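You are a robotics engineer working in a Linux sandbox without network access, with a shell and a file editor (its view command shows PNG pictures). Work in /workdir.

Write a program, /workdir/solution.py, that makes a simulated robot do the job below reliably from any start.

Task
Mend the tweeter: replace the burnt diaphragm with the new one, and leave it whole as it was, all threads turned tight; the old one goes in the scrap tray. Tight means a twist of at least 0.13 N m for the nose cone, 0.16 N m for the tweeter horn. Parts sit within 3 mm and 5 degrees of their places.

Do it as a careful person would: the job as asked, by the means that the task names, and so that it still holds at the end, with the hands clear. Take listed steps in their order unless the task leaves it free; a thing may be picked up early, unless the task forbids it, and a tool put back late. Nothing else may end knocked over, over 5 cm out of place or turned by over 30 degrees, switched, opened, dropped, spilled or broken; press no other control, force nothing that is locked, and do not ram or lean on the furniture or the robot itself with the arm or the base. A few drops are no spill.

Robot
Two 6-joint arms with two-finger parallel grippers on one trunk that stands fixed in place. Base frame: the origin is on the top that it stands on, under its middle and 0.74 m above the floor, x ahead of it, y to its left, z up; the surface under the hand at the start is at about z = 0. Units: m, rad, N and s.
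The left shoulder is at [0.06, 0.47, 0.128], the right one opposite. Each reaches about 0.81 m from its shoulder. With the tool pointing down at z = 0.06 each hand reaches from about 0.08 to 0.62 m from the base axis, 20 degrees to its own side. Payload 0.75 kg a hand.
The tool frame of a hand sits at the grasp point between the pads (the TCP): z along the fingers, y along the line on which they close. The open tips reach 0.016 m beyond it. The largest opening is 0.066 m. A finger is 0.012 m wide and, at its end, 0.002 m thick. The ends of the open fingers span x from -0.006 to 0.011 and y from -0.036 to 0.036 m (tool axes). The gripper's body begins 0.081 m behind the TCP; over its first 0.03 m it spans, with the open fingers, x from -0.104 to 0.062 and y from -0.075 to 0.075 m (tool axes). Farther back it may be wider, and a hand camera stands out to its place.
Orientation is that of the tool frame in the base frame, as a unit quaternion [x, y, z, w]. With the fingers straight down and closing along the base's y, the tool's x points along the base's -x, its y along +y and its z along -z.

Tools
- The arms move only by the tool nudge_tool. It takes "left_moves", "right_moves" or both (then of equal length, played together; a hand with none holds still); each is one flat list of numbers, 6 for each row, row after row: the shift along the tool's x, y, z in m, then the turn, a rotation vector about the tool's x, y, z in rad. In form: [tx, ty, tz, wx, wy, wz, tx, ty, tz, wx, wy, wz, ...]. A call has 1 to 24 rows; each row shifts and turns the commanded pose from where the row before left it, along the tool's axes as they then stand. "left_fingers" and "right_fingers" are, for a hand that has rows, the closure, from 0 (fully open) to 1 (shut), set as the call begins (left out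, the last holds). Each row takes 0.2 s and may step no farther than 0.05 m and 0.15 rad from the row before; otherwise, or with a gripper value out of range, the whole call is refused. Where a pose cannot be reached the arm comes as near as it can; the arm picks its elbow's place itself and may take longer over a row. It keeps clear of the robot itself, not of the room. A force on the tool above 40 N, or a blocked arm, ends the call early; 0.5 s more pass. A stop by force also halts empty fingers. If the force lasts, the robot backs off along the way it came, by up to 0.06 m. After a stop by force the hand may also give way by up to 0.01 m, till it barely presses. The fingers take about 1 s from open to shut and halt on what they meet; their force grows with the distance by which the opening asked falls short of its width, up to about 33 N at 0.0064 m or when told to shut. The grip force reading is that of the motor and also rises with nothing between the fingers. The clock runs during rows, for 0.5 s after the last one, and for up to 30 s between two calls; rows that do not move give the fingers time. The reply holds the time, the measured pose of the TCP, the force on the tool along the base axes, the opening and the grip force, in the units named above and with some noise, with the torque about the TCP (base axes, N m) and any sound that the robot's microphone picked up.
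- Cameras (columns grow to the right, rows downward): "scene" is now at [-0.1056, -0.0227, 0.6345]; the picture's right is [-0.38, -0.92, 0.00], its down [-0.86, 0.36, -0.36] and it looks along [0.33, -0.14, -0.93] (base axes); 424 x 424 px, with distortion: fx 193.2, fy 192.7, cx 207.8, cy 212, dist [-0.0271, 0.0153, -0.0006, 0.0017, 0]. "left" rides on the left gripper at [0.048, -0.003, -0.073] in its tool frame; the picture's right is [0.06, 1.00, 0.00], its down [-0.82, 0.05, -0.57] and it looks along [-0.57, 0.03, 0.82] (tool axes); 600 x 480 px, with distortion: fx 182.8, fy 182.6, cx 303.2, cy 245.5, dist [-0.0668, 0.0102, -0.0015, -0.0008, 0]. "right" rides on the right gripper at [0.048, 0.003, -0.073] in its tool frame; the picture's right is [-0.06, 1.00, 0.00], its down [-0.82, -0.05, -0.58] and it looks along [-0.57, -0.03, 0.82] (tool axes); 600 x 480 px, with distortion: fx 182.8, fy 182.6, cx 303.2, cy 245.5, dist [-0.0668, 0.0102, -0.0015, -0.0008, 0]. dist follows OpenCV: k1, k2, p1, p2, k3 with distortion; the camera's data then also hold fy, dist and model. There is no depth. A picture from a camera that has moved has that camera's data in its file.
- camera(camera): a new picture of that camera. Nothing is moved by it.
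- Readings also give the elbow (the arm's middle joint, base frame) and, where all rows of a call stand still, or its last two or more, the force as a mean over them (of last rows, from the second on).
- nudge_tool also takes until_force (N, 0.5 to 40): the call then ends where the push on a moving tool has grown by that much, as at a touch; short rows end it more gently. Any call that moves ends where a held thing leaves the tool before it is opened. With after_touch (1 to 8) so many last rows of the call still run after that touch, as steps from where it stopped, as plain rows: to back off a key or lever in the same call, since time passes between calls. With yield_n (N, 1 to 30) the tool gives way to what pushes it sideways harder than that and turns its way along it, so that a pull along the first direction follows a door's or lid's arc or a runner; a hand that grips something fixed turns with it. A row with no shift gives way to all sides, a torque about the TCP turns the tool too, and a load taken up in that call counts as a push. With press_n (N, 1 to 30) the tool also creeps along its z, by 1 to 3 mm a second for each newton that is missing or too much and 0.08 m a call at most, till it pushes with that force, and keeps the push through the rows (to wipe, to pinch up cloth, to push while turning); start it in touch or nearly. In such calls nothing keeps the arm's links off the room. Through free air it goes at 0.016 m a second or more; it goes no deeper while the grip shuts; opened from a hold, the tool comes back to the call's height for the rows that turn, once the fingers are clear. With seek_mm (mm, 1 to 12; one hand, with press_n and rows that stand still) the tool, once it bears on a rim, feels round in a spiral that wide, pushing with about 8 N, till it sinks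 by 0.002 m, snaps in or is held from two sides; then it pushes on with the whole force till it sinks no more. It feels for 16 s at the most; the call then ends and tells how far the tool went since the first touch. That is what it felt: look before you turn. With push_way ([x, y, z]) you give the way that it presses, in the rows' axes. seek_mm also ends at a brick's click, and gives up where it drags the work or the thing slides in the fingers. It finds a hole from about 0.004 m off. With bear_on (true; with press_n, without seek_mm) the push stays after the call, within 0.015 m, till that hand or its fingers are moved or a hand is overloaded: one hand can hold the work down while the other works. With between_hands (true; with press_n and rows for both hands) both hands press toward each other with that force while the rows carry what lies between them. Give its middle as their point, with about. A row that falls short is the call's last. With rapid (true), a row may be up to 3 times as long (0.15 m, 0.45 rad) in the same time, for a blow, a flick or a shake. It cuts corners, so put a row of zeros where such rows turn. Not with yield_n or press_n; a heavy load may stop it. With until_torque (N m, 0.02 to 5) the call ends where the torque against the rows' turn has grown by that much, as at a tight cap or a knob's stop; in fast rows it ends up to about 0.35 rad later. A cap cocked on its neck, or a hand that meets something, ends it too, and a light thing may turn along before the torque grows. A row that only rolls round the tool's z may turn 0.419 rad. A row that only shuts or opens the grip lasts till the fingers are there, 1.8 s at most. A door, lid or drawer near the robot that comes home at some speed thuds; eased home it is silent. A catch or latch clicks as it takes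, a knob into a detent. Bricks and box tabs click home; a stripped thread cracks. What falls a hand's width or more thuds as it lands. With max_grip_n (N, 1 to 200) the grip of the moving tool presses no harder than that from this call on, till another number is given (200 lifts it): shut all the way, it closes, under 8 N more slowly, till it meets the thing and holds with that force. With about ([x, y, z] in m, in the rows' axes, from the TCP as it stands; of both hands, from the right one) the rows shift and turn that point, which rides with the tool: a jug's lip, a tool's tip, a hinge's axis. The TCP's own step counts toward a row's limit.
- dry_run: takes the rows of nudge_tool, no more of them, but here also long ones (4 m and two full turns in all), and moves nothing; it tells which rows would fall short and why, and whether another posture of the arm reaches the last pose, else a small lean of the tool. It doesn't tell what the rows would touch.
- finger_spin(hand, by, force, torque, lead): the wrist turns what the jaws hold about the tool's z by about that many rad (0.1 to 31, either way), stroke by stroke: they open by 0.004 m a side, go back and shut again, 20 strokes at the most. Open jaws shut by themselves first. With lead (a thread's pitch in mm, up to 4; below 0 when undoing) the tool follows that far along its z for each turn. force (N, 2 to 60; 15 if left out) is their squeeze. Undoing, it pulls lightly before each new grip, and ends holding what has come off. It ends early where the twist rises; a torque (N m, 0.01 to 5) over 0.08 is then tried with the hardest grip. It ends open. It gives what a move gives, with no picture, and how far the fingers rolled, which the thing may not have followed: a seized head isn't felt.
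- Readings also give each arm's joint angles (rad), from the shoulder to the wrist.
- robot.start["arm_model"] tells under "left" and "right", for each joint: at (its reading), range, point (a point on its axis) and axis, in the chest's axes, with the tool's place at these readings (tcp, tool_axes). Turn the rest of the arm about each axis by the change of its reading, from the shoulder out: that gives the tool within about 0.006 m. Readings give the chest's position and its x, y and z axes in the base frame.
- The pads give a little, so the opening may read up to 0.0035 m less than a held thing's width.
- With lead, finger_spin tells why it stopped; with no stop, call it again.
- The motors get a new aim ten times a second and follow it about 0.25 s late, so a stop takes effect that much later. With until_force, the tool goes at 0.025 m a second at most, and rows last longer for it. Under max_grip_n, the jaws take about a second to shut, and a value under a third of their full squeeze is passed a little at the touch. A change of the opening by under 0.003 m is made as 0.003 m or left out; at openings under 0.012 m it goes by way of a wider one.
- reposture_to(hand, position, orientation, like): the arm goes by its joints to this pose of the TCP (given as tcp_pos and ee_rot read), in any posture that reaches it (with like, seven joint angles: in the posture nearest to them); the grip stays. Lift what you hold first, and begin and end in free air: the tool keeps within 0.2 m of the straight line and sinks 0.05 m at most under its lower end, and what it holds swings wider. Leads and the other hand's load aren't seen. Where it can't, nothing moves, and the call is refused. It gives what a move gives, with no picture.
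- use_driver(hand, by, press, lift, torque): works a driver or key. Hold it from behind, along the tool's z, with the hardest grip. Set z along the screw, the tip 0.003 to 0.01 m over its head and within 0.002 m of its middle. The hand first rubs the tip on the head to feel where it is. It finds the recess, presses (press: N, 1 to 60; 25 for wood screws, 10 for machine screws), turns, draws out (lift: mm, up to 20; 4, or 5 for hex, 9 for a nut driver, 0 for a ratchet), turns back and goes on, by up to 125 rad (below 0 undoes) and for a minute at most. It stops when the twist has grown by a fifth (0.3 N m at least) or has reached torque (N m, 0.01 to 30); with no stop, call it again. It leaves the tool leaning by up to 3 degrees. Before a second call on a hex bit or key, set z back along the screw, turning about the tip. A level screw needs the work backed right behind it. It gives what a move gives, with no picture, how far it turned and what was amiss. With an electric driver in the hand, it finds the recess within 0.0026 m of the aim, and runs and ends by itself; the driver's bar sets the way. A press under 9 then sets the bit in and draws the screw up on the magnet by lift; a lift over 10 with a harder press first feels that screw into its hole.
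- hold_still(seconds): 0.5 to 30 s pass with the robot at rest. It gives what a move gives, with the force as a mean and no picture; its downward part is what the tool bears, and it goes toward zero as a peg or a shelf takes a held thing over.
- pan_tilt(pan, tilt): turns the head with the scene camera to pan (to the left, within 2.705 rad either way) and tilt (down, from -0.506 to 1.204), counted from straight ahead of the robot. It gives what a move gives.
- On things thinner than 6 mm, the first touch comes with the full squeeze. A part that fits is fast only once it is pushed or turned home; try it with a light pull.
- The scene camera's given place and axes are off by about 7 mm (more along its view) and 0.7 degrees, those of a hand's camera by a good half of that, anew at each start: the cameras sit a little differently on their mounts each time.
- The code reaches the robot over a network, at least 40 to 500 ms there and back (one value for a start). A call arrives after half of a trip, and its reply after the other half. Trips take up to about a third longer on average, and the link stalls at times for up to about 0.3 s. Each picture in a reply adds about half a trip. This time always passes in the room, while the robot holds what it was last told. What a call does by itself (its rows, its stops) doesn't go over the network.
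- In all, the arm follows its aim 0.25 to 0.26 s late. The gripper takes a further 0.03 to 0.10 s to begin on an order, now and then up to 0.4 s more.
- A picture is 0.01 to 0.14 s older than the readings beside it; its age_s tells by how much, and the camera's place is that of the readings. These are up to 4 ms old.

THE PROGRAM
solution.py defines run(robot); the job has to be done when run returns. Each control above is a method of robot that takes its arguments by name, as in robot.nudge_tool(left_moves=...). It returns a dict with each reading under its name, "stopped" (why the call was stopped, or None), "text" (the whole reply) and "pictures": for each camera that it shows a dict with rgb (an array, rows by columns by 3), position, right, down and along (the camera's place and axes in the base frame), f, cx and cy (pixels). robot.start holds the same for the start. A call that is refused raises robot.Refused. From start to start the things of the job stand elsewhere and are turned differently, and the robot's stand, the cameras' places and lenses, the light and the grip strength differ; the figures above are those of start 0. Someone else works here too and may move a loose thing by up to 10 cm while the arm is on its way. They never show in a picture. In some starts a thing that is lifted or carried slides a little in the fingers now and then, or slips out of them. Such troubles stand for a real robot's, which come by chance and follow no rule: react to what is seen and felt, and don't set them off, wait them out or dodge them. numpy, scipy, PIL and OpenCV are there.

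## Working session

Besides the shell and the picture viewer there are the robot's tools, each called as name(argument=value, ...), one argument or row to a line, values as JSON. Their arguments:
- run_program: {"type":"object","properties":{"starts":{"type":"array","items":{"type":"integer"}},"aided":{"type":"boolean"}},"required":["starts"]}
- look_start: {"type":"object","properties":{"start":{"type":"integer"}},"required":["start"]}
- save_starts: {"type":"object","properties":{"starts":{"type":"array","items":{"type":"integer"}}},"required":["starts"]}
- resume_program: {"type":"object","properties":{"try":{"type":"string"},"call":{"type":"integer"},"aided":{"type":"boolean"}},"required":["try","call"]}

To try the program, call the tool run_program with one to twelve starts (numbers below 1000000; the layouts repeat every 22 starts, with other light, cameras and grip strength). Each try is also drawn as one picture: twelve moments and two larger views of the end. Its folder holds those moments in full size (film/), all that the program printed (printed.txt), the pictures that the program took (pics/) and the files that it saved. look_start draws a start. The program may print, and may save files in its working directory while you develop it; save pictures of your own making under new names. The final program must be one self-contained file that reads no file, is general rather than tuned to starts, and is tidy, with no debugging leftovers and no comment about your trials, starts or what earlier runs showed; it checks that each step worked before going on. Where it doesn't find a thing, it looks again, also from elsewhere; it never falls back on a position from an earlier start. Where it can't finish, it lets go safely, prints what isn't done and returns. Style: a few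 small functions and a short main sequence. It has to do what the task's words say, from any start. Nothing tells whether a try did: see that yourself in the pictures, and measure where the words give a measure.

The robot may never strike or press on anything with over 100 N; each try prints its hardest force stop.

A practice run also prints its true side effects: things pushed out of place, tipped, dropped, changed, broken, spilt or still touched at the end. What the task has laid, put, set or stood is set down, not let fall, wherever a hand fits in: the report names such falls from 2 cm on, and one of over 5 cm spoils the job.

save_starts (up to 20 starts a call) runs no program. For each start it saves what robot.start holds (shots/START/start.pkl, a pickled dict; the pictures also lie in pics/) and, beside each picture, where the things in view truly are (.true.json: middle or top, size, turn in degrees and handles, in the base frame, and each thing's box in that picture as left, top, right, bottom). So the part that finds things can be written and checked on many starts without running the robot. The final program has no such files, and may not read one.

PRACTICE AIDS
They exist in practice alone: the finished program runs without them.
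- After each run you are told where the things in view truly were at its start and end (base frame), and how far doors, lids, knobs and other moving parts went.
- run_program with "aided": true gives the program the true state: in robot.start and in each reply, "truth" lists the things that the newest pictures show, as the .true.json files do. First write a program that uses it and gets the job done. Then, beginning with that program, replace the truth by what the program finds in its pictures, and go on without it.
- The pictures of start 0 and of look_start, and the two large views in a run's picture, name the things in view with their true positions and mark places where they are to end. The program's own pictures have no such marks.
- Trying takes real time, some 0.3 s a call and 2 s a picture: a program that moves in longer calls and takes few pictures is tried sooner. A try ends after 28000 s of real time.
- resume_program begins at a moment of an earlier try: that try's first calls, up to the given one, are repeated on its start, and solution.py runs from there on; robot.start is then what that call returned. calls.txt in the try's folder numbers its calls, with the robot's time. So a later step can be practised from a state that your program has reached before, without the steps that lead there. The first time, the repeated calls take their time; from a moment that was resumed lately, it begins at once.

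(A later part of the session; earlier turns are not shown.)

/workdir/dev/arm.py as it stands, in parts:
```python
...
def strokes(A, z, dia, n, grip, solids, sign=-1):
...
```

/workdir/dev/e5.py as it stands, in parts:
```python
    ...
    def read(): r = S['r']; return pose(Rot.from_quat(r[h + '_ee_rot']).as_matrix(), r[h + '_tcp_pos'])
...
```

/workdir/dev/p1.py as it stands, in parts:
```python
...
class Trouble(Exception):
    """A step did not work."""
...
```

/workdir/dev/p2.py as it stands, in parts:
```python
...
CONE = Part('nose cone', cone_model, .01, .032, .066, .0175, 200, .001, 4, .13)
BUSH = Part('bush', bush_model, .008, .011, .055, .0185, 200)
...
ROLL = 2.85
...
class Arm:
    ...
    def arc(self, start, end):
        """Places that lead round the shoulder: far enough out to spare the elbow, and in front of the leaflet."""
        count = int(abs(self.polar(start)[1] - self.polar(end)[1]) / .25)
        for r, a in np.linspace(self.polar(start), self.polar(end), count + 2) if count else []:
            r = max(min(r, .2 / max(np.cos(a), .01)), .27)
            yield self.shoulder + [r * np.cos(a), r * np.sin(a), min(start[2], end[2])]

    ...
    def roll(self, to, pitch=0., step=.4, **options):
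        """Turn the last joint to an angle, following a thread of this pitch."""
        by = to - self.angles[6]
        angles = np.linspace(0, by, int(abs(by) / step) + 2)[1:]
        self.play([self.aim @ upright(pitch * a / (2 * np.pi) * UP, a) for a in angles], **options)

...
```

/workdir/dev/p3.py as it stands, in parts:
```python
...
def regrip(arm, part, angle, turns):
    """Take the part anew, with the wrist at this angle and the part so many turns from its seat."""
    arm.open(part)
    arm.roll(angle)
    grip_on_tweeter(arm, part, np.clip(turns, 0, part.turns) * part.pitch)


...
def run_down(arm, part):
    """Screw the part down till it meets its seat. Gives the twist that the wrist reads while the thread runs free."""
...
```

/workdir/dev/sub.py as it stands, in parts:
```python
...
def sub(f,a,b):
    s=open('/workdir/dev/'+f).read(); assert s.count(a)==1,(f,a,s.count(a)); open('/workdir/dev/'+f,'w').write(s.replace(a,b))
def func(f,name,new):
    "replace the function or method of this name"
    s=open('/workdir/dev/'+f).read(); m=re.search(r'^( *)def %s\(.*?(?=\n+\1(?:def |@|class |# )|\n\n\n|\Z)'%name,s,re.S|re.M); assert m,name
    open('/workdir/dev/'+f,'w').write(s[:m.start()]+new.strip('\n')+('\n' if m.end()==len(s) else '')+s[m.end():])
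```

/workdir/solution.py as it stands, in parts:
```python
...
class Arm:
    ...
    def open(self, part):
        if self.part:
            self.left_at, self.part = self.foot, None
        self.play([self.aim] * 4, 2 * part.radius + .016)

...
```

```bash
cd /workdir && cat dev/p3.py
```

```text
# ---- Finding things

def head_pictures(robot):
    for pan, tilt in (-.25, 1.15), (.3, 1.1), (-.7, 1.):
        robot.pan_tilt(pan=pan, tilt=tilt)
        yield Picture(robot.camera(camera='scene')['pictures']['scene'])


def sightings(arm, model, yaws=(0.,)):
    """The likeliest place of a thing within the arm's reach as the head sees it, from one direction after another."""
    places = grid([.15, 0, 0], [.16, .44], .004)
    places = places[abs(np.linalg.norm(places - arm.shoulder, axis=1) - .35) < .21]
    while True:
        for pic in head_pictures(arm.robot):
            yield pic.search(model, places, yaws, 1)[0][:3, 3]


def free_spots(arm, count):
    """Places on the bare table top, well clear of everything and of each other."""
    places = np.stack(np.broadcast_arrays(*np.mgrid[0:.65:.004, -.75:.1:.004], 0.), -1)
    for pic in head_pictures(arm.robot):
        reach, way = (np.linalg.norm(places - p, axis=-1) for p in (arm.shoulder, [.2, 0, 0]))
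        usable = (reach > .25) & (reach < .48) & (way > .25) & (places[..., 0] > .2)
        shade = cv2.GaussianBlur(np.log(pic.sample(pic.project(places)).clip(1)), (0, 0), 1)
        hue = np.diff(shade)
        bare = np.linalg.norm(hue - np.median(hue[usable], 0), axis=-1) < .1
        bare &= np.hypot(*np.gradient(shade.mean(-1))) < .04
        room = .004 * cv2.distanceTransform(np.uint8(bare), cv2.DIST_L2, 5)
        good, spots = usable & (room > .085), []
        while good.any() and len(spots) < count:
            spots.append(places[good][np.argmax((np.minimum(room, .14) - way / 5)[good])])
            good &= np.linalg.norm(places - spots[-1], axis=-1) > .08
        if len(spots) == count:
            return spots
    raise Trouble('there is no room to lay the parts down')


def find_tweeter(arm, guesses):
    """Bring the hand over the tweeter, which is near one of these places, and measure both."""
    for place in arm.viewpoints(guesses, .19):
        arm.tweeter = upright(flat(place))
        if not arm.mounted:
            arm.fit_mount()
        if arm.mounted and (arm.look(.06) or arm.look(.14)):
            arm.settle(flat(arm.foot, .16), tries=1)
            if arm.look():
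                return
    raise Trouble('the tweeter is not to be seen')


def approach(arm, z, angle=None, opening=None):
    """Go over the tweeter, with the wrist at an angle if one is given, and find it anew if it has been moved."""
    for _ in range(3):
        arm.travel(arm.over(z), opening)
        if angle:
            arm.roll(angle)
        pic = arm.look()
        if pic:
            return pic
        find_tweeter(arm, repeat(arm.over(0)))
    raise Trouble('the tweeter is not to be seen from close by')


def see_dome(pic, places):
    """The place at which the polished cone shows its grey top against the wood that it mirrors, or None."""
    uv = pic.project(places[:, None] + np.r_[[.03 * UP], circle(.011, .03)[:90:9], circle(.018, .03)[:90:5]])
    grey = pic.sample(uv, cv2.GaussianBlur(np.log(pic.image) @ BLUER, (0, 0), 1.2))
    grey -= np.median(grey)
    score = (grey[:, 0] - 2 * grey[:, 1:].max(1).clip(0)) * pic.sample(uv[:, 0], pic.clear)
    return places[np.argmax(score)] if score.max() > .05 else None


def fit_part(pic, part, guesses, spread, least):
    T, share = best(pic.fit(part.model, T, spread, T @ upright(part.height * UP), (4, 3, 2, 2)) for T in guesses)
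    return apply(T, part.height / 2 * UP) - part.height / 2 * UP if share > least else None


def see_part(pic, part, near, reach):
    """Where the foot of a loose part stands near this place, or None."""
    places = grid(near, reach, .002)
    if part is CONE:
        return see_dome(pic, places)
    spread = [.006, .006, .005, .2, .2, .001] if part is NEW else [.004, .004, .0001, .01, .01, .001]
    return fit_part(pic, part, pic.search(part.model, places), spread, .3)


def see_rise(arm, pic, part):
    """How far above its seat a part lies on the tweeter, or None if it is not seen there."""
    guesses = [upright(arm.over(part.seat + rise)) for rise in (0, .003, .006)]
    tilt = .1 if part is NEW else .02
    place = fit_part(pic, part, guesses, [.0007, .0007, .005, tilt, tilt, .001], .48) if pic else None
    return None if place is None else place[2] - part.seat


# ---- Steps

def rim_of(part):
    """The height at which the part's bore goes over the collar or the stud."""
    return COLLAR_TOP if part is HORN else STUD_TOP


def clear_of(part):
    """The height that the part's foot must keep over the tweeter."""
    return CONE_TOP if part is HORN else STUD_TOP


def grip_on_tweeter(arm, part, rise=0.):
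    """With the open fingers round a part of the tweeter, centre them and shut them."""
    for _ in range(3):
        arm.look()
        place = arm.over(part.seat + rise + part.hold)
        if np.linalg.norm(arm.at - place) > .0015:
            arm.settle(place, .0012, 2)
        if arm.grip(part, arm.over(part.seat + rise)):
            return
        arm.open(part)
    raise Trouble('the fingers do not get hold of it')


def comes_up(arm):
    """Whether the held part follows a light pull; if not, the hand gives in again."""
    arm.look()
    z, read = arm.foot[2], arm.read[2, 3]
    for _ in range(2):
        arm.glide(arm.over(z + .007))
        arm.look()
        if arm.foot[2] > z + .0022:
            return True
        if arm.read[2, 3] > read + .002:
            break
    arm.glide(arm.over(z - .001))
    return False


def regrip(arm, part, angle, turns):
    """Take the part anew, with the wrist at this angle and the part so many turns from its seat."""
    arm.open(part)
    arm.roll(angle)
    grip_on_tweeter(arm, part, np.clip(turns, 0, part.turns) * part.pitch)


def unscrew(arm, part, turns):
    """Undo the held part, which is so many turns from its seat, till it follows a pull."""
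    for stroke in range(12):
        if turns > part.turns - .2 and comes_up(arm):
            return
        if stroke:
            regrip(arm, part, ROLL, turns)
        turns += ROLL / np.pi
        arm.roll(-ROLL, part.pitch, until_torque=.2 if turns > part.turns else 1)
    raise Trouble('it does not come off')


def take_off(arm, part, rise=0.):
    """Take the top part off the tweeter and hold it clear."""
    top = max(part.seat + part.height + rise, STUD_TOP)
    approach(arm, max(top + .045, TRAVEL), part.pitch and ROLL, 2 * part.radius + .016)
    if rise and not part.pitch:  # A grip from the side sets a disc level that has jammed aslant.
        arm.roll(arm.angles[6] - np.pi / 2)
    arm.settle(arm.over(top + .024))
    arm.look()
    arm.glide(arm.over(part.seat + rise + part.hold))
    grip_on_tweeter(arm, part, rise)
    if part.pitch:
        unscrew(arm, part, rise / part.pitch)
    for _ in range(8):
        if arm.foot[2] > clear_of(part) + .008:
            arm.look()
            return arm.roll(arm.angles[0])
        arm.glide(arm.over(arm.foot[2] + .012))
    raise Trouble('it sticks')


def set_down(arm, place):
    """Lower the held part at a place till it is felt to stand, and leave it. Gives where it stands."""
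    part = arm.part
    arm.settle(place + .014 * UP, .0015, 2)
    for _ in range(15):
        arm.glide(flat(place, arm.foot[2] - .0025))
        if arm.push > 5.5 or arm.foot[2] < place[2] - .008:
            break
    arm.open(part)
    arm.glide(flat(arm.at, arm.left_at[2] + part.height + .03))
    return arm.left_at


def park(arm, spot):
    arm.travel(spot + .04 * UP)
    return set_down(arm, spot)


def grip_loose(arm, part, place):
    """Shut the fingers on a part at this place; on the cone from two sides, to centre it. Tells whether they hold it."""
    for turn in [-np.sign(arm.angles[6]) * np.pi / 2] * (part is CONE) + [0]:
        if np.linalg.norm(arm.at - place - part.hold * UP) > .0015:
            arm.settle(place + part.hold * UP, .0012, 2)
        if not arm.grip(part, place):
            return False
        if turn:
            place = flat(arm.foot, place[2])
            arm.open(part)
            arm.roll(arm.angles[6] + turn)
    return True


def pick_up(arm, part, guesses):
    """Take a loose part that stands at or near one of these places."""
    arm.open(part)
    for near in arm.viewpoints(guesses, part.height + .08):
        pic = arm.picture()
        place = see_part(pic, part, near, .04 if part is NEW else .02)
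        place = see_part(pic, part, near, .14) if place is None else place
        if place is None:
            continue
        arm.settle(place + (part.height + .026) * UP)
        if part is not CONE:
            place = see_part(arm.picture(), part, place, .008)
        if place is None:
            continue
        arm.glide(place + part.hold * UP)
        if grip_loose(arm, part, place):
            return arm.glide(arm.foot + .02 * UP)
        arm.open(part)
    raise Trouble('it could not be picked up')


def scrap(arm):
    """Lay the held part in the middle of the tray."""
    for place in arm.viewpoints(sightings(arm, tray_model, YAWS), .1):
        pic = arm.picture()
        guesses = pic.search(tray_model, grid(flat(place), .12, .005), YAWS)
        T, share = best(pic.fit(tray_model, T, [.01, .01, .003, .03, .03, .2], None, (10, 6, 4, 2, 2)) for T in guesses)
        if share > .35:
            arm.settle(flat(T[:3, 3], .06), tries=1)
            return set_down(arm, flat(T[:3, 3], TRAY_FLOOR))
    raise Trouble('the scrap tray is not to be seen')


def board_corner(arm):
    """The corner of the tweeter's board that both arms reach best."""
    corners = apply(arm.tweeter, [[x, y, BOARD_TOP] for x in (-.066, .066) for y in (-.048, .048)])
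    return min(corners, key=lambda p: (np.linalg.norm(p[:2]) < .11, np.linalg.norm(abs(p) + abs(arm.shoulder) * [-1, 1, 0])))


def lay_on_board(arm):
    arm.travel(board_corner(arm) + .05 * UP)
    arm.look()
    return flat(set_down(arm, board_corner(arm)), BOARD_TOP)


def enter(arm, part):
    """Get the held part's bore over the stud or the collar."""
    rim = rim_of(part)
    arm.settle(arm.over(clear_of(part) + .005))
    arm.look()
    if part is HORN:
        arm.glide(arm.over(.075))
        arm.glide(arm.over(rim + .005))
        arm.look()
    for aside in [0, 0, 0], [.002, 0, 0], [-.002, 0, 0], [0, .002, 0], [0, -.002, 0]:
        arm.stir(arm.over(rim - .004) + aside)
        arm.look()
        if arm.foot[2] < rim - .0015 or part is HORN:
            return
        arm.settle(arm.over(rim + .004), tries=1)
        arm.look()
    raise Trouble('it does not go on')


def slide_home(arm, part):
    """Let the held part down the stud and wiggle it into its seat."""
    for _ in range(5):
        if arm.foot[2] > part.seat + .011:
            arm.glide(flat(arm.foot, max(part.seat + .008, arm.foot[2] - .014)))
    arm.stir(flat(arm.foot, part.seat + .002), .1)
    arm.stir(flat(arm.foot, part.seat - .003), .1)


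def run_down(arm, part):
    """Screw the part down till it meets its seat. Gives the twist that the wrist reads while the thread runs free."""
    turns, free = part.turns, []
    for _ in range(part.turns + 5):
        start, near = arm.angles[6], turns < .5
        arm.roll(ROLL, part.pitch, .08 if near else .4, until_torque=.1)
        turns -= (arm.angles[6] - start) / (2 * np.pi)
        if arm.stopped and near and free:
            return np.mean(free)
        if not arm.stopped:
            free.append(arm.twist)
        regrip(arm, part, -ROLL, turns)
    raise Trouble('it does not run down its thread')


def tighten(arm, part, free):
    """Turn the part on in small steps till it bears well more than the twist that counts as tight."""
    for _ in range(4):
        regrip(arm, part, arm.angles[0], 0)
        for _ in range(9 if part is CONE else 5):
            arm.roll(arm.angles[6] + .1)
            if arm.twist > free + part.twist + .04:
                return
    raise Trouble('it does not get tight')


def put_on(arm):
    """Put the held part on the tweeter, make it fast and see that it sits."""
    part = arm.part
    approach(arm, clear_of(part) + .025, part.pitch and -ROLL)
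    enter(arm, part)
    if part.pitch:
        tighten(arm, part, run_down(arm, part))
    else:
        slide_home(arm, part)
    arm.open(part)
    arm.glide(arm.over(max(part.seat + part.height, STUD_TOP) + .03))
    rise = see_rise(arm, arm.look(), part)
    if part is not BUSH and rise and rise > .0027:
        raise Trouble('it does not sit on its seat')


def let_go(arm, part, spot):
    """Free the hand: a held part stays on the tweeter if it is on it, else it is stood at the spot."""
    if arm.part and (arm.foot[2] > rim_of(part) + .002 or np.linalg.norm(flat(arm.foot) - arm.over(0)) > .01):
        park(arm, spot)
    else:
        arm.open(part)
        arm.travel(flat(arm.at, max(arm.at[2], TRAVEL)))


def take_again(arm, part):
    """Find a part that has left the hand, on the tweeter or near where it left, and take it."""
    x, y, _ = apply(inv(arm.tweeter), arm.left_at)
    if np.hypot(x, y) < .03:
        rise = see_rise(arm, approach(arm, max(part.seat + part.height + .04, TRAVEL)), part)
        if rise is not None:
            return take_off(arm, part, max(rise, 0))
    pick_up(arm, part, repeat(flat(arm.left_at, BOARD_TOP * (abs(x) < .08 and abs(y) < .0625))))


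def move(arm, part, take, put, spot):
    """Take a part and put it; after a mishap, free the hand and begin again. Gives what the putting gives."""
    arm.left_at = None
    for _ in range(4):
        try:
            (take if arm.left_at is None else take_again)(arm, part)
            return put(arm)
        except Trouble as trouble:
            print(f'Trouble with the {part.name}: {trouble}.')
            let_go(arm, part, spot)
    raise Trouble(f'the {part.name} could not be dealt with')


def rest(arm):
    arm.travel(arm.shoulder * [0, .9, 0] + [.3, 0, .26], .066)


def mend(left, right):
    """Do the steps of the job one by one, pausing after each."""
    rest(left)
    rest(right)
    spots = dict(zip((HORN, CONE, BUSH), free_spots(right, 3)))
    find_tweeter(right, sightings(right, far_tweeter_model))
    for part, spot in spots.items():
        spots[part] = move(right, part, take_off, partial(park, spot=spot), spot)
        yield
    move(right, BURNT, take_off, scrap, board_corner(right))
    yield
    rest(right)
    find_tweeter(left, repeat(right.over(0)))
    guesses = (place + .006 * UP for place in sightings(left, far_diaphragm_model))
    spots[NEW] = move(left, NEW, partial(pick_up, guesses=guesses), lay_on_board, board_corner(left))
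    rest(left)
    for part in NEW, BUSH, CONE, HORN:
        move(right, part, partial(pick_up, guesses=repeat(spots[part])), put_on, spots[part])
        yield


def run(robot):
    left, right = Arm(robot, 'left'), Arm(robot, 'right')
    to_do = [f'take off the {p.name}' for p in (HORN, CONE, BUSH)] + ['scrap the burnt diaphragm']
    to_do += [f'fit the {p.name}' for p in (NEW, BUSH, CONE, HORN)]
    try:
        for _ in mend(left, right):
            to_do.pop(0)
    except (Trouble, robot.Refused) as trouble:
        print(f'Stopped: {trouble}.')
    print('Not done: ' + ', '.join(to_do) + '.' if to_do else 'The tweeter is mended.')
    for arm in left, right:
        with suppress(Trouble, robot.Refused):
            rest(arm)
```

```bash
cd /workdir && cat dev/p1.py; cat dev/b2.py; cat dev/h2.py
```

```text
"""Mend the tweeter: take it apart, scrap the burnt diaphragm, fit the new one and screw the rest back on."""
from collections import namedtuple
from contextlib import suppress
from functools import partial
from itertools import repeat

import cv2
import numpy as np
from scipy.spatial.transform import Rotation


class Trouble(Exception):
    """A step did not work."""


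# ---- Poses (4 x 4 matrices)

UP = np.array([0, 0, 1.])


def pose(turn, place):
    T = np.eye(4)
    T[:3, :3], T[:3, 3] = turn, place
    return T


def rot(vector):
    return Rotation.from_rotvec(vector).as_matrix()


def inv(T):
    return pose(T[:3, :3].T, -T[:3, :3].T @ T[:3, 3])


def apply(T, points):
    return np.asarray(points) @ T[:3, :3].T + T[:3, 3]


def moved(T, step):
    return pose(rot(step[3:]) @ T[:3, :3], T[:3, 3] + step[:3])


def gap(A, B):
    """The step that moves pose A to pose B."""
    return np.r_[(B - A)[:3, 3], Rotation.from_matrix(B[:3, :3] @ A[:3, :3].T).as_rotvec()]


def upright(place, yaw=0.):
    return pose(rot(yaw * UP), place)


def down(place, yaw=0.):
    """A tool pose with the fingers straight down."""
    return upright(place, yaw) @ np.diag([-1., 1, -1, 1])


def grid(centre, reach, step):
    x, y = np.meshgrid(*(np.arange(-r, r + step / 2, step) for r in reach * np.ones(2)))
    return centre + np.c_[x.ravel(), y.ravel(), np.zeros(x.size)]


# ---- Edge models. A model gives, for an eye at some place in the thing's frame, short pieces of
# edge (five points each) and for each the change of colour from inside to outside; ANY takes all.

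ANY = np.zeros(3)
LIGHTER = np.ones(3) / 1.8
BLUER = np.array([-1.2, 0, 1.2])
REDDER = np.array([1., -.5, -.5])
YELLOWER = np.array([1., 1, -2])


def pieces(points, count, change):
    along = np.r_[0, np.cumsum(np.linalg.norm(np.diff(points, axis=0), axis=1))]
    at = (np.arange(5 * count) + .5) / (5 * count) * along[-1]
    edges = np.stack([np.interp(at, along, c) for c in np.transpose(points)], -1)
    return edges.reshape(count, 5, 3), np.tile(change, (count, 1))


def joined(*sets):
    return tuple(np.vstack(s) for s in zip(*sets))


def circle(radius, z):
    a = np.linspace(0, 2 * np.pi, 91)
    return np.c_[radius * np.cos(a), radius * np.sin(a), np.full(91, z)]


def ring(radius, z, count, change):
    return pieces(circle(radius, z), count, change)


def oblong(a, b, z, count, change):
    corners = np.array([[a, b, z], [-a, b, z], [-a, -b, z], [a, -b, z], [a, b, z]])
    return joined(*(pieces(corners[i:i + 2], count, change) for i in range(4)))


def outline(profile, eye, count, change):
    """The silhouette of a convex turned body whose profile is a list of (radius, height)."""
    points = np.vstack([circle(*p) for p in profile])
    rays = Rotation.align_vectors([-UP], [points.mean(0) - eye])[0].apply(points - eye)
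    hull = cv2.convexHull(np.float32(rays[:, :2] / -rays[:, 2:]), returnPoints=False).ravel()
    return pieces(points[np.r_[hull, hull[0]]], count, change)


def tweeter_model(eye):
    edges, change = oblong(.08, .0625, .0125, 12, ANY)
    hidden = np.zeros(len(edges), bool)
    for radius, z in [(.046, z) for z in (.02, .03, .04)] + [(.031, z) for z in np.arange(.045, .1, .009)]:
        sight = edges[:, 2] + (eye - edges[:, 2]) * (z - .0125) / (eye[2] - .0125)
        hidden |= np.linalg.norm(sight[:, :2], axis=1) < radius
    rim, shade = joined(ring(.0426, .034, 36, LIGHTER), ring(.04, .0358, 36, -LIGHTER))
    seen = rim[:, 2, :2] @ eye[:2] < .00213
    return joined((edges[~hidden], change[~hidden]), (rim[seen], shade[seen]))


def far_tweeter_model(eye):
    edges, change = ring(.041, .036, 24, -(LIGHTER + BLUER) / 4)
    near = edges[:, 2, :2] @ eye[:2] > -.004
    return joined(ring(.023, .094, 24, LIGHTER / 6), (edges[near], change[near]))


def far_diaphragm_model(eye):
    return ring(.021, .02, 20, -BLUER / 3)


def tray_model(eye):
    return oblong(.0635, .0485, .028, 7, -REDDER)


def finger_model(width):
    y, z = width / 2, .0155
    near, far, corner = np.array([[.0079, y + .0002, z], [-.0019, y + .0002, z], [.0079, y + .0016, z]])
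    edges, change = joined(pieces(corner + np.outer([.03, .0015], [.204, .421, -1]), 6, LIGHTER / 2),
                           pieces(near + np.outer([.15, .85], far - near), 3, LIGHTER / 2),
                           pieces(far + np.outer([.0016, .04], [-.3535, .094, -1]), 8, LIGHTER / 2))
    return joined((edges, change), ((edges * [1, -1, 1])[:, ::-1], change))


# ---- Seeing

def strength(step, change):
    """How well, from 0 up, the colour steps across some edges match the expected changes."""
    light = step.mean(-1)
    either = 5 * np.hypot(light, 1.5 * np.linalg.norm(step - light[..., None], axis=-1))
    return np.where(change.any(-1), np.maximum((step * change).sum(-1), 0), either)


def normals(uv):
    along = uv[..., -1, :] - uv[..., 0, :]
    return along[..., ::-1] * [-1, 1] / (np.linalg.norm(along, axis=-1, keepdims=True) + 1e-9)


class Picture:
    def __init__(self, data):
        self.data = data
        self.image = cv2.GaussianBlur(np.sqrt(np.float32(data['rgb']) + 4), (0, 0), .7)
        axes = Rotation.from_matrix(np.transpose([data['right'], data['down'], data['along']]))
        self.camera = pose(axes.as_matrix(), data['position'])
        self.clear = np.zeros(self.image.shape[:2], np.uint8)
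        self.clear[4:-4, 4:-4] = 1

    def project(self, points):
        d, points = self.data, apply(inv(self.camera), points)
        depth = np.maximum(points[..., 2], 1e-3)
        x, y = points[..., 0] / depth, points[..., 1] / depth
        k1, k2, p1, p2, k3 = d['dist']
        r = np.minimum(x * x + y * y, 9)
        return np.stack([d['f'] * (x * k + 2 * p1 * x * y + p2 * (r + 2 * x * x)) + d['cx'],
                         d['fy'] * (y * k + p1 * (r + 2 * y * y) + 2 * p2 * x * y) + d['cy']], -1)

    def sample(self, uv, image=None):
        image = self.image if image is None else image
        flat = np.float32(uv).reshape(len(uv), -1, 2)
        return cv2.remap(image, flat, None, cv2.INTER_CUBIC).reshape(uv.shape[:-1] + image.shape[2:])

    def hide(self, uv, margin=5):
        hull = cv2.convexHull(np.int32(uv))
        cv2.fillConvexPoly(self.clear, hull, 0)
        cv2.polylines(self.clear, [hull], True, 0, 2 * margin)

    def nearest_edges(self, uv, change, reach):
        """For each piece: the best edge within reach (pixels) across it, its normal and its strength."""
        normal, across = normals(uv), np.arange(-reach - 1, reach + 1.01, .5)
        profile = self.sample(uv[:, :, None] + across[:, None] * normal[:, None, None]).mean(1)
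        s, across = strength(profile[:, 2:] - profile[:, :-2], change[:, None]), across[2:-2]
        before, here, after = s[:, :-2], s[:, 1:-1], s[:, 2:]
        peaks = here * (here >= after) * (here > before)
        best = np.arange(len(s)), np.argmax(peaks * np.exp(-(across / reach) ** 2), 1)
        shift = .25 * (before - after) / np.minimum(before - 2 * here + after, -1e-6)
        offset = np.where(peaks > 0, across + shift, 0)[best]
        return uv[:, 2] + offset[:, None] * normal, normal, np.minimum(peaks[best], 1)

    def fit(self, model, T, spread, pivot=None, reaches=(6, 4, 2, 2)):
        """Move a thing from pose T till its edges lie on the picture's. Spread is the likely shift and turn
        along the axes of the pivot pose. Gives the new pose and the share of its edges that match."""
        pivot = T if pivot is None else pivot
        edges, change = model(apply(inv(T), self.camera[:3, 3]))
        seen = self.sample(self.project(apply(T, edges[:, 2])), self.clear) > 0
        if seen.mean() < .25:
            return T, 0.
        edges, change, x, spread = edges[seen], change[seen], np.zeros(6), np.array(spread)

        def placed(x):
            return pivot @ pose(rot(x[3:]), x[:3]) @ inv(pivot) @ T

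        for reach in reaches:
            uv = self.project(apply(placed(x), edges))
            found, normal, weight = self.nearest_edges(uv, change, reach)
            miss = ((uv[:, 2] - found) * normal).sum(1)
            slope = np.transpose([((self.project(apply(placed(x + d), edges[:, 2])) - uv[:, 2]) * normal).sum(1)
                                  for d in 1e-6 * np.eye(6)]) / 1e-6
            for _ in range(4):
                k = (weight / .4) ** 2 / (1 + (miss / max(.4, reach / 4)) ** 2)
                dx = -np.linalg.solve(slope.T * k @ slope + np.diag(spread ** -2), slope.T @ (k * miss) + x / spread ** 2)
                x, miss = x + dx, miss + slope @ dx
        return placed(x), (weight * np.exp(-(miss / .8) ** 2)).sum() / max(seen.sum(), .6 * len(seen))

    def search(self, model, places, yaws=(0.,), count=4, apart=.008):
        """The upright poses, among these places and yaws, at which a thing matches best."""
        scores = np.zeros((len(yaws), len(places)))
        for score, yaw in zip(scores, yaws):
            edges, change = model(apply(inv(upright(places.mean(0), yaw)), self.camera[:3, 3]))
            for some in np.array_split(np.arange(len(places)), len(places) // 2000 + 1):
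                uv = self.project(edges[:, 1::2] @ rot(yaw * UP).T + places[some, None, None])
                middle, normal = uv.mean(-2), normals(uv)
                step = (self.sample(middle + normal) - self.sample(middle - normal)) / 2
                score[some] = np.mean(np.tanh(strength(step, change)) * self.sample(middle, self.clear), 1)
        best = []
        for _ in range(count):
            yaw, i = np.unravel_index(np.argmax(scores), scores.shape)
            best.append(upright(places[i], yaws[yaw]))
            scores[:, np.linalg.norm(places - places[i], axis=1) < apart] = -1
        return best

# b2.py [final | extra.py...] [@run n]  -> solution.py
import sys, glob
a = sys.argv[1:]; rep = ()
if len(a) >= 2 and a[-2].startswith('@'):
    rep = (sorted(glob.glob(f'/workdir/runs/{a[-2][1:]}*'))[0] + '/tape.pkl', int(a[-1])); a = a[:-2]
rd = lambda f: open('/workdir/dev/' + f).read()
src = ''.join(map(rd, ('p1.py', 'p2.py', 'p3.py')))
if a != ['final']: src += ''.join(map(rd, a)) + rd('h2.py') + f'REPLAY = {rep!r}\n'
open('/workdir/solution.py', 'w').write(src)


# ================================================================ dev harness
import pickle, traceback, time, sys, os
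LOG = open('log.txt', 'w'); MARKS = []; TAPE = None; ARMS = {}
def fmt(v):
    if isinstance(v, np.ndarray): return '[' + ' '.join(f'{x:.4g}' for x in v.ravel()) + ']'
    return f'{v:.4g}' if isinstance(v, float) else str(v)
def log(*a): print(f'{len(TAPE.calls):3d}', *map(fmt, a), file=LOG, flush=True)
def mm(v): return np.round(np.asarray(v, float) * 1000, 1) + 0
def deg(v): return np.round(np.degrees(v), 1) + 0
def chain():
    f, out = sys._getframe(2), []
    while f and f.f_code.co_name != 'run':
        n = f.f_code.co_name
        if n[0] not in '_<' and n not in ('play', 'take', 'call'): out.append(n)
        f = f.f_back
    return '/'.join(out[::-1][-3:])
def truth(name): return next((t for t in TAPE.truth if name in t['name']), None)
def tstr(arm, part=None):
    m, out = truth('magnet'), ''
    part = part or arm.part
    t = part and truth(part.name)
    if m and t and arm.tweeter is not None:
        rel = np.array(t['centre']) - flat(m['centre']) - part.height / 2 * UP
        out = f"TRUE {part.name[:4]} {fmt(mm(rel))} y{(t['yaw'] - m['yaw']) % 360:.0f} t{t['tilt']} my{m['yaw']:.0f}"
    return out
def pack(r):
    r = dict(r); r['pictures'] = {k: dict(p, rgb=cv2.imencode('.png', p['rgb'], [cv2.IMWRITE_PNG_COMPRESSION, 1])[1]) for k, p in (r.get('pictures') or {}).items()}
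    return r
def unpack(r, n):
    r = dict(r); r['pictures'] = {k: dict(p, rgb=cv2.imdecode(p['rgb'], 1), call=n, name=k) for k, p in (r.get('pictures') or {}).items()}
    return r
class Refused(Exception): pass
class Tape:
    def __init__(s, robot, path=None, n=0):
        s.robot, s.calls, s.old, s.out = robot, [], [], open('tape.pkl', 'wb')
        s.Refused = robot.Refused if robot else Refused
        if path: s.src = open(path, 'rb'); s.first = pickle.load(s.src)
        else: s.first = pack(robot.start)
        s.n = n; pickle.dump(s.first, s.out)
        s.start = unpack(s.first, 0); s.truth = s.start.get('truth', []); s.t0 = time.time()
    def __getattr__(s, name):
        def call(**kw):
            i = len(s.calls)
            if i < s.n:
                was, kw0, r = pickle.load(s.src)
                assert was == name, f'tape call {i + 1}: {was} against {name}'
            else:
                if s.robot is None: raise EOFError('end of tape')
                try: r = pack(getattr(s.robot, name)(**kw))
                except s.Refused as e: r = {'refused': str(e)}
            s.calls.append(name); pickle.dump((name, kw, r), s.out); s.out.flush()
            if 'refused' in r: log('REFUSED', r['refused']); raise s.Refused(r['refused'])
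            if r.get('truth'): s.truth = list({t['name']: t for t in s.truth + r['truth']}.values())
            return unpack(r, i + 1)
        return call
def _wrap(cls, name):
    def deco(f):
        old = getattr(cls, name); setattr(cls, name, lambda s, *a, **k: f(old, s, *a, **k))
    return deco
@_wrap(Arm, 'take')
def _take(old, s, r):
    old(s, r); ARMS[s.side] = s
    if not TAPE.calls: return
    h = s.side; c = s.over(0) if s.tweeter is not None else 0
    s.lastpart = s.part or getattr(s, 'lastpart', None)
    extra = ' '.join(l for l in r['text'].split('\n') if not l.startswith(('t:', 'left_', 'right_', 'chest', 'head', 'left joints', 'right joints')))
    log(chain(), f"t{r['t']:.0f} {h[0]}", 'foot' if s.part else 'tcp', mm(s.foot - c), 'lag', mm((s.read - s.aim)[:3, 3]), 'tilt', deg(s.tool[:2, 2]), 'q6', s.angles[6], 'F', np.array(r[h + '_contact_force']), 'Tz', r[h + '_wrist_torque'][2], 'w', mm(s.width), r[h + '_gripper_force'], tstr(s, s.lastpart), ('STOP ' + r['stopped']) if r['stopped'] else '', 'NOTE ' + extra if extra.strip() else '')
@_wrap(Arm, 'picture')
def _picture(old, s, *a, **k):
    MARKS.append(dict(call=len(TAPE.calls) + 1, side=s.side, tag=chain(), tool=s.tool, read=s.read, X=s.mount, W=s.tweeter, width=s.width, part=s.part and s.part.name, grasp=s.grasp, uv=[], fits=[]))
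    pic = old(s, *a, **k); MARKS[-1]['truth'] = list(TAPE.truth)
    return pic
def _note(pic, model, T0, T, share):
    name = model.__name__[:-6]
    if MARKS and MARKS[-1]['call'] == pic.data['call']:
        pic.mark = MARKS[-1]
        pic.mark['uv'].append(pic.project(apply(T, model(apply(inv(T), pic.camera[:3, 3]))[0][:, 2]))); pic.mark['fits'].append((name, T, share))
    log('  FIT', name, round(float(share), 2), 'moved', mm((T - T0)[:3, 3]), 'tilt', deg(T[:2, 2]), 'at', mm(T[:3, 3]))
class _Fit(tuple): pass
@_wrap(Picture, 'fit')
def _fit(old, s, model, T0, *a, **k):
    out = _Fit(old(s, model, T0, *a, **k)); out.args = s, model, T0
    if sys._getframe(2).f_code.co_name != '<genexpr>': _note(s, model, T0, *out)
    return out
_best = best
def best(fits):
    f = _best(fits)
    if hasattr(f, 'args'): _note(*f.args, *f)
    return f
@_wrap(Arm, 'look')
def _look(old, s, *a, **k):
    W = s.tweeter; ok = old(s, *a, **k)
    log('  LOOK', chain(), bool(ok), 'tweeter moved', mm((s.tweeter - W)[:2, 3]), 'yaw', deg(heading(s.tweeter)), 'sag', mm(s.sag), 'lean', deg(s.lean[:2]), 'foot' if s.part else 'tcp', mm(s.foot - s.over(0)), tstr(s))
    return ok
def aftermath():
    if TAPE.robot is None: return
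    TAPE.pan_tilt(pan=-.4, tilt=1.15); TAPE.camera(camera='scene')
    log('AFTER', *[f"{t['name']} {fmt(mm(t['centre']))} t{t.get('tilt')};" for t in TAPE.truth if any(k in t['name'] for k in ('horn', 'cone', 'bush', 'diaph', 'magnet'))])
_print = print
def print(*a, **k):
    _print(*a, **k)
    if not k: log('PRINT', *a, *[f"{t['name']} {fmt(mm(t['centre']))} t{t.get('tilt')};" for t in TAPE.truth if 'magnet' in t['name'] or t['name'].split()[-1] in a[0]])
_see_rise = see_rise
def see_rise(arm, pic, part):
    r = _see_rise(arm, pic, part); log('  RISE', part.name, r and mm(r), tstr(arm, part)); return r
_run = run
def run(robot):
    global TAPE
    TAPE = Tape(robot, *REPLAY)
    try: _run(TAPE)
    except Exception: traceback.print_exc(file=LOG); _print('CRASH', str(sys.exc_info()[1])[:90])
    else: aftermath()
    finally:
        log('real seconds', round(time.time() - TAPE.t0)); LOG.flush()
        pickle.dump(MARKS, open('marks.pkl', 'wb'))
```

```bash
cd /workdir/dev && cat sub.py && mkdir -p old024 && cp p1.py p2.py p3.py old024/ && python3 - <<'EOF'
from sub import *
sub('p2.py', "r = max(min(r, .2 / max(np.cos(a), .01)), .27)", "r = max(min(r, .17 / max(np.cos(a), .01)), .23)")
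func('p3.py', 'run_down', '''def run_down(arm, part):
    """Screw the part down till it meets its seat, at last in short, slow strokes.
    Gives the twist that the wrist reads while the thread runs free."""
    turns, free = part.turns, []
    for _ in range(part.turns + 9):
        start, near = arm.angles[6], turns < .5
        arm.roll(start + 1.8 if near else ROLL, part.pitch, .08 if near else .4, until_torque=.1)
        turns -= (arm.angles[6] - start) / (2 * np.pi)
        if arm.stopped and near and free:
            return np.median(free)
        if not arm.stopped:
            free.append(arm.twist)
        regrip(arm, part, -1 if turns < .5 else -ROLL, turns)
    raise Trouble('it does not run down its thread')
''')
sub('p3.py', '''"""Shut the fingers on a part at this place; on the cone from two sides, to centre it. Tells whether they hold it."""
    for turn in [-np.sign(arm.angles[6]) * np.pi / 2] * (part is CONE) + [0]:''',
'''"""Shut the fingers on a part at this place; on a small one from two sides, to centre it. Tells whether they hold it."""
    for turn in [-np.sign(arm.angles[6]) * np.pi / 2] * (part in (CONE, BUSH)) + [0]:''')
EOF
diff old024/p3.py p3.py; diff old024/p2.py p2.py; cat r.py; cat mv.py
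```

```text
import re
def sub(f,a,b):
    s=open('/workdir/dev/'+f).read(); assert s.count(a)==1,(f,a,s.count(a)); open('/workdir/dev/'+f,'w').write(s.replace(a,b))
def func(f,name,new):
    "replace the function or method of this name"
    s=open('/workdir/dev/'+f).read(); m=re.search(r'^( *)def %s\(.*?(?=\n+\1(?:def |@|class |# )|\n\n\n|\Z)'%name,s,re.S|re.M); assert m,name
    open('/workdir/dev/'+f,'w').write(s[:m.start()]+new.strip('\n')+('\n' if m.end()==len(s) else '')+s[m.end():])
194,195c194,195
<     """Shut the fingers on a part at this place; on the cone from two sides, to centre it. Tells whether they hold it."""
<     for turn in [-np.sign(arm.angles[6]) * np.pi / 2] * (part is CONE) + [0]:
---
>     """Shut the fingers on a part at this place; on a small one from two sides, to centre it. Tells whether they hold it."""
>     for turn in [-np.sign(arm.angles[6]) * np.pi / 2] * (part in (CONE, BUSH)) + [0]:
281c281,282
<     """Screw the part down till it meets its seat. Gives the twist that the wrist reads while the thread runs free."""
---
>     """Screw the part down till it meets its seat, at last in short, slow strokes.
>     Gives the twist that the wrist reads while the thread runs free."""
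283c284
<     for _ in range(part.turns + 5):
---
>     for _ in range(part.turns + 9):
285c286
<         arm.roll(ROLL, part.pitch, .08 if near else .4, until_torque=.1)
---
>         arm.roll(start + 1.8 if near else ROLL, part.pitch, .08 if near else .4, until_torque=.1)
288c289
<             return np.mean(free)
---
>             return np.median(free)
291c292
<         regrip(arm, part, -ROLL, turns)
---
>         regrip(arm, part, -1 if turns < .5 else -ROLL, turns)
149c149
<             r = max(min(r, .2 / max(np.cos(a), .01)), .27)
---
>             r = max(min(r, .17 / max(np.cos(a), .01)), .23)
# r.py RUN-prefix : one line per start
import sys,glob,re
for d in sorted(glob.glob(f'/workdir/runs/{sys.argv[1]}*'),key=lambda d:int(d.split('start')[1])):
    L=open(d+'/log.txt').read().split('\n')
    notes=sorted({re.sub(r'[\d.]+','N',l.split('NOTE ')[1])[:60] for l in L if 'NOTE' in l and 'torque grew' not in l})
    bad=sum('LOOK' in l and ' False ' in l for l in L)
    last=[l for l in L if re.match(r'\s*\d+ [a-z_/]+ t\d',l)][-1]
    print(d.split('/')[-1],' '.join(last.split()[:3]),'badlooks',bad,'stirs',sum('enter/stir' in l for l in L),notes or '',*[l[:400] for l in L if 'AFTER' in l or 'Error' in l or 'Trouble:' in l],sep=' ')
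# mv.py RUN... : calls in which the tweeter, leaflet, tray or peg board moved
from v import *
import re
for run in sys.argv[1:]:
    C=tape(run); L={}
    for l in open(folder(run)+'/log.txt'):
        m=re.match(r'\s*(\d+) (\S+)',l)
        if m and m[2] not in('FIT','LOOK'): L.setdefault(int(m[1]),m[2])
    last={}; out=[]
    for i,(n,kw,r) in enumerate(C):
        for t in r.get('truth') or []:
            if not any(k in t['name'] for k in('magnet','leaflet','tray','peg','shirt')): continue
            p=np.r_[t['centre'],t.get('yaw',0)]; k=t['name']
            if k in last:
                d=p-last[k]; d[3]=(d[3]+180)%360-180
                if np.linalg.norm(d[:3])>.0025 or abs(d[3])>2.5:
                    out.append(f"{i} {L.get(i,'pic')[-26:]} {k[-7:]} {np.round(d*[1e3,1e3,1e3,1]).astype(int)}"); last[k]=p
            else: last[k]=p
    print(run,*out,sep='\n   ')
```

```bash
cd /workdir && grep -h "run_down" runs/024_start33/log.txt | grep -v "LOOK\|FIT" | cut -c1-210 | grep "run_down/roll" | head -30; ls runs | tail -30; du -sh runs; df -h /workdir | tail -1
```

```text
284 put_on/run_down/roll t605 r foot [1 0 69.5] lag [0.2 -0.9 0.3] tilt [0 -0.1] q6 2.836 F [-0.7 -4.9 -3.3] Tz 0.07 w 18.8 33.1 TRUE nose [0 0 69] y130 t0 my-87  
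289 put_on/run_down/roll t618 r foot [0.5 -0.4 68.1] lag [0.1 -0.4 0.8] tilt [-0.1 0.1] q6 2.831 F [-0.1 0.4 1.5] Tz 0.07 w 18.6 33.1 TRUE nose [0 0 68] y164 t0 my-87  
295 put_on/run_down/roll t633 r foot [-1.1 -1.2 67.1] lag [-1.1 -1.2 -0.2] tilt [-0.3 -0.4] q6 2.845 F [-0.5 -0.8 -0.5] Tz 0.07 w 17.6 33.5 TRUE nose [0 0 67] y198 t0 my-87  
301 put_on/run_down/roll t648 r foot [0.6 -0.8 66.5] lag [0.6 0.5 0] tilt [0.1 0] q6 2.848 F [0.5 0.7 0.8] Tz 0.07 w 17.6 33 TRUE nose [0 0 66] y239 t0 my-87  
306 put_on/run_down/roll t662 r foot [-0.1 1.4 66] lag [0.2 1.4 0.2] tilt [0.3 0.3] q6 -0.951 F [0.9 1 -0.5] Tz 0.06 w 18.6 32.8 TRUE nose [0 0 66] y132 t0 my-87  
307 put_on/run_down/roll t668 r foot [0.7 0.8 65.6] lag [0 0 0] tilt [0.3 0.2] q6 0.499 F [0.5 3.1 3.2] Tz -0.23 w 17.6 33.1 TRUE nose [0 0 66] y62 t0 my-87 STOP stopped in row 19 (right hand): the torque grew 
341 put_on/run_down/roll t743 r foot [1.3 1.7 43.4] lag [1 0.5 2.8] tilt [0.1 0.1] q6 2.833 F [-1.7 -4 -1.8] Tz 0.06 w 54.8 32.9 TRUE horn [1 0 44] y253 t0 my-86  
346 put_on/run_down/roll t756 r foot [-0.9 0.8 42.4] lag [-0.9 1 3.8] tilt [0 0.1] q6 2.834 F [-2.8 -3.6 -0.2] Tz 0.12 w 55.6 32.9 TRUE horn [1 0 42] y288 t0 my-87  
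352 put_on/run_down/roll t772 r foot [0.4 0 41.2] lag [0.1 -0.6 0.9] tilt [0.2 -0.1] q6 2.847 F [0.2 0.4 -1] Tz 0.09 w 54.8 32.6 TRUE horn [0 0 41] y322 t0 my-87  
358 put_on/run_down/roll t789 r foot [0.7 0.8 40.1] lag [0 0 0] tilt [0.3 0] q6 -1.29 F [1.1 3.2 2.8] Tz -0.24 w 55.6 33 TRUE horn [0 0 40] y235 t0 my-88 STOP stopped in row 21 (right hand): the torque grew by 
022_start106
022_start107
022_start108
022_start110
022_start112
022_start113
023_start10
023_start114
023_start115
023_start116
023_start117
023_start118
023_start119
023_start120
023_start121
023_start126
023_start130
023_start32
024_start122
024_start127
024_start142
024_start26
024_start27
024_start28
024_start29
024_start31
024_start33
024_start54
024_start76
024_start98
3.1G	runs
/dev/vda        252G  4.7G   77G   6% /
```

```bash
cd /workdir && python3 dev/b2.py && python3 -c "import ast;ast.parse(open('solution.py').read())"
```

```text
(no output)
```

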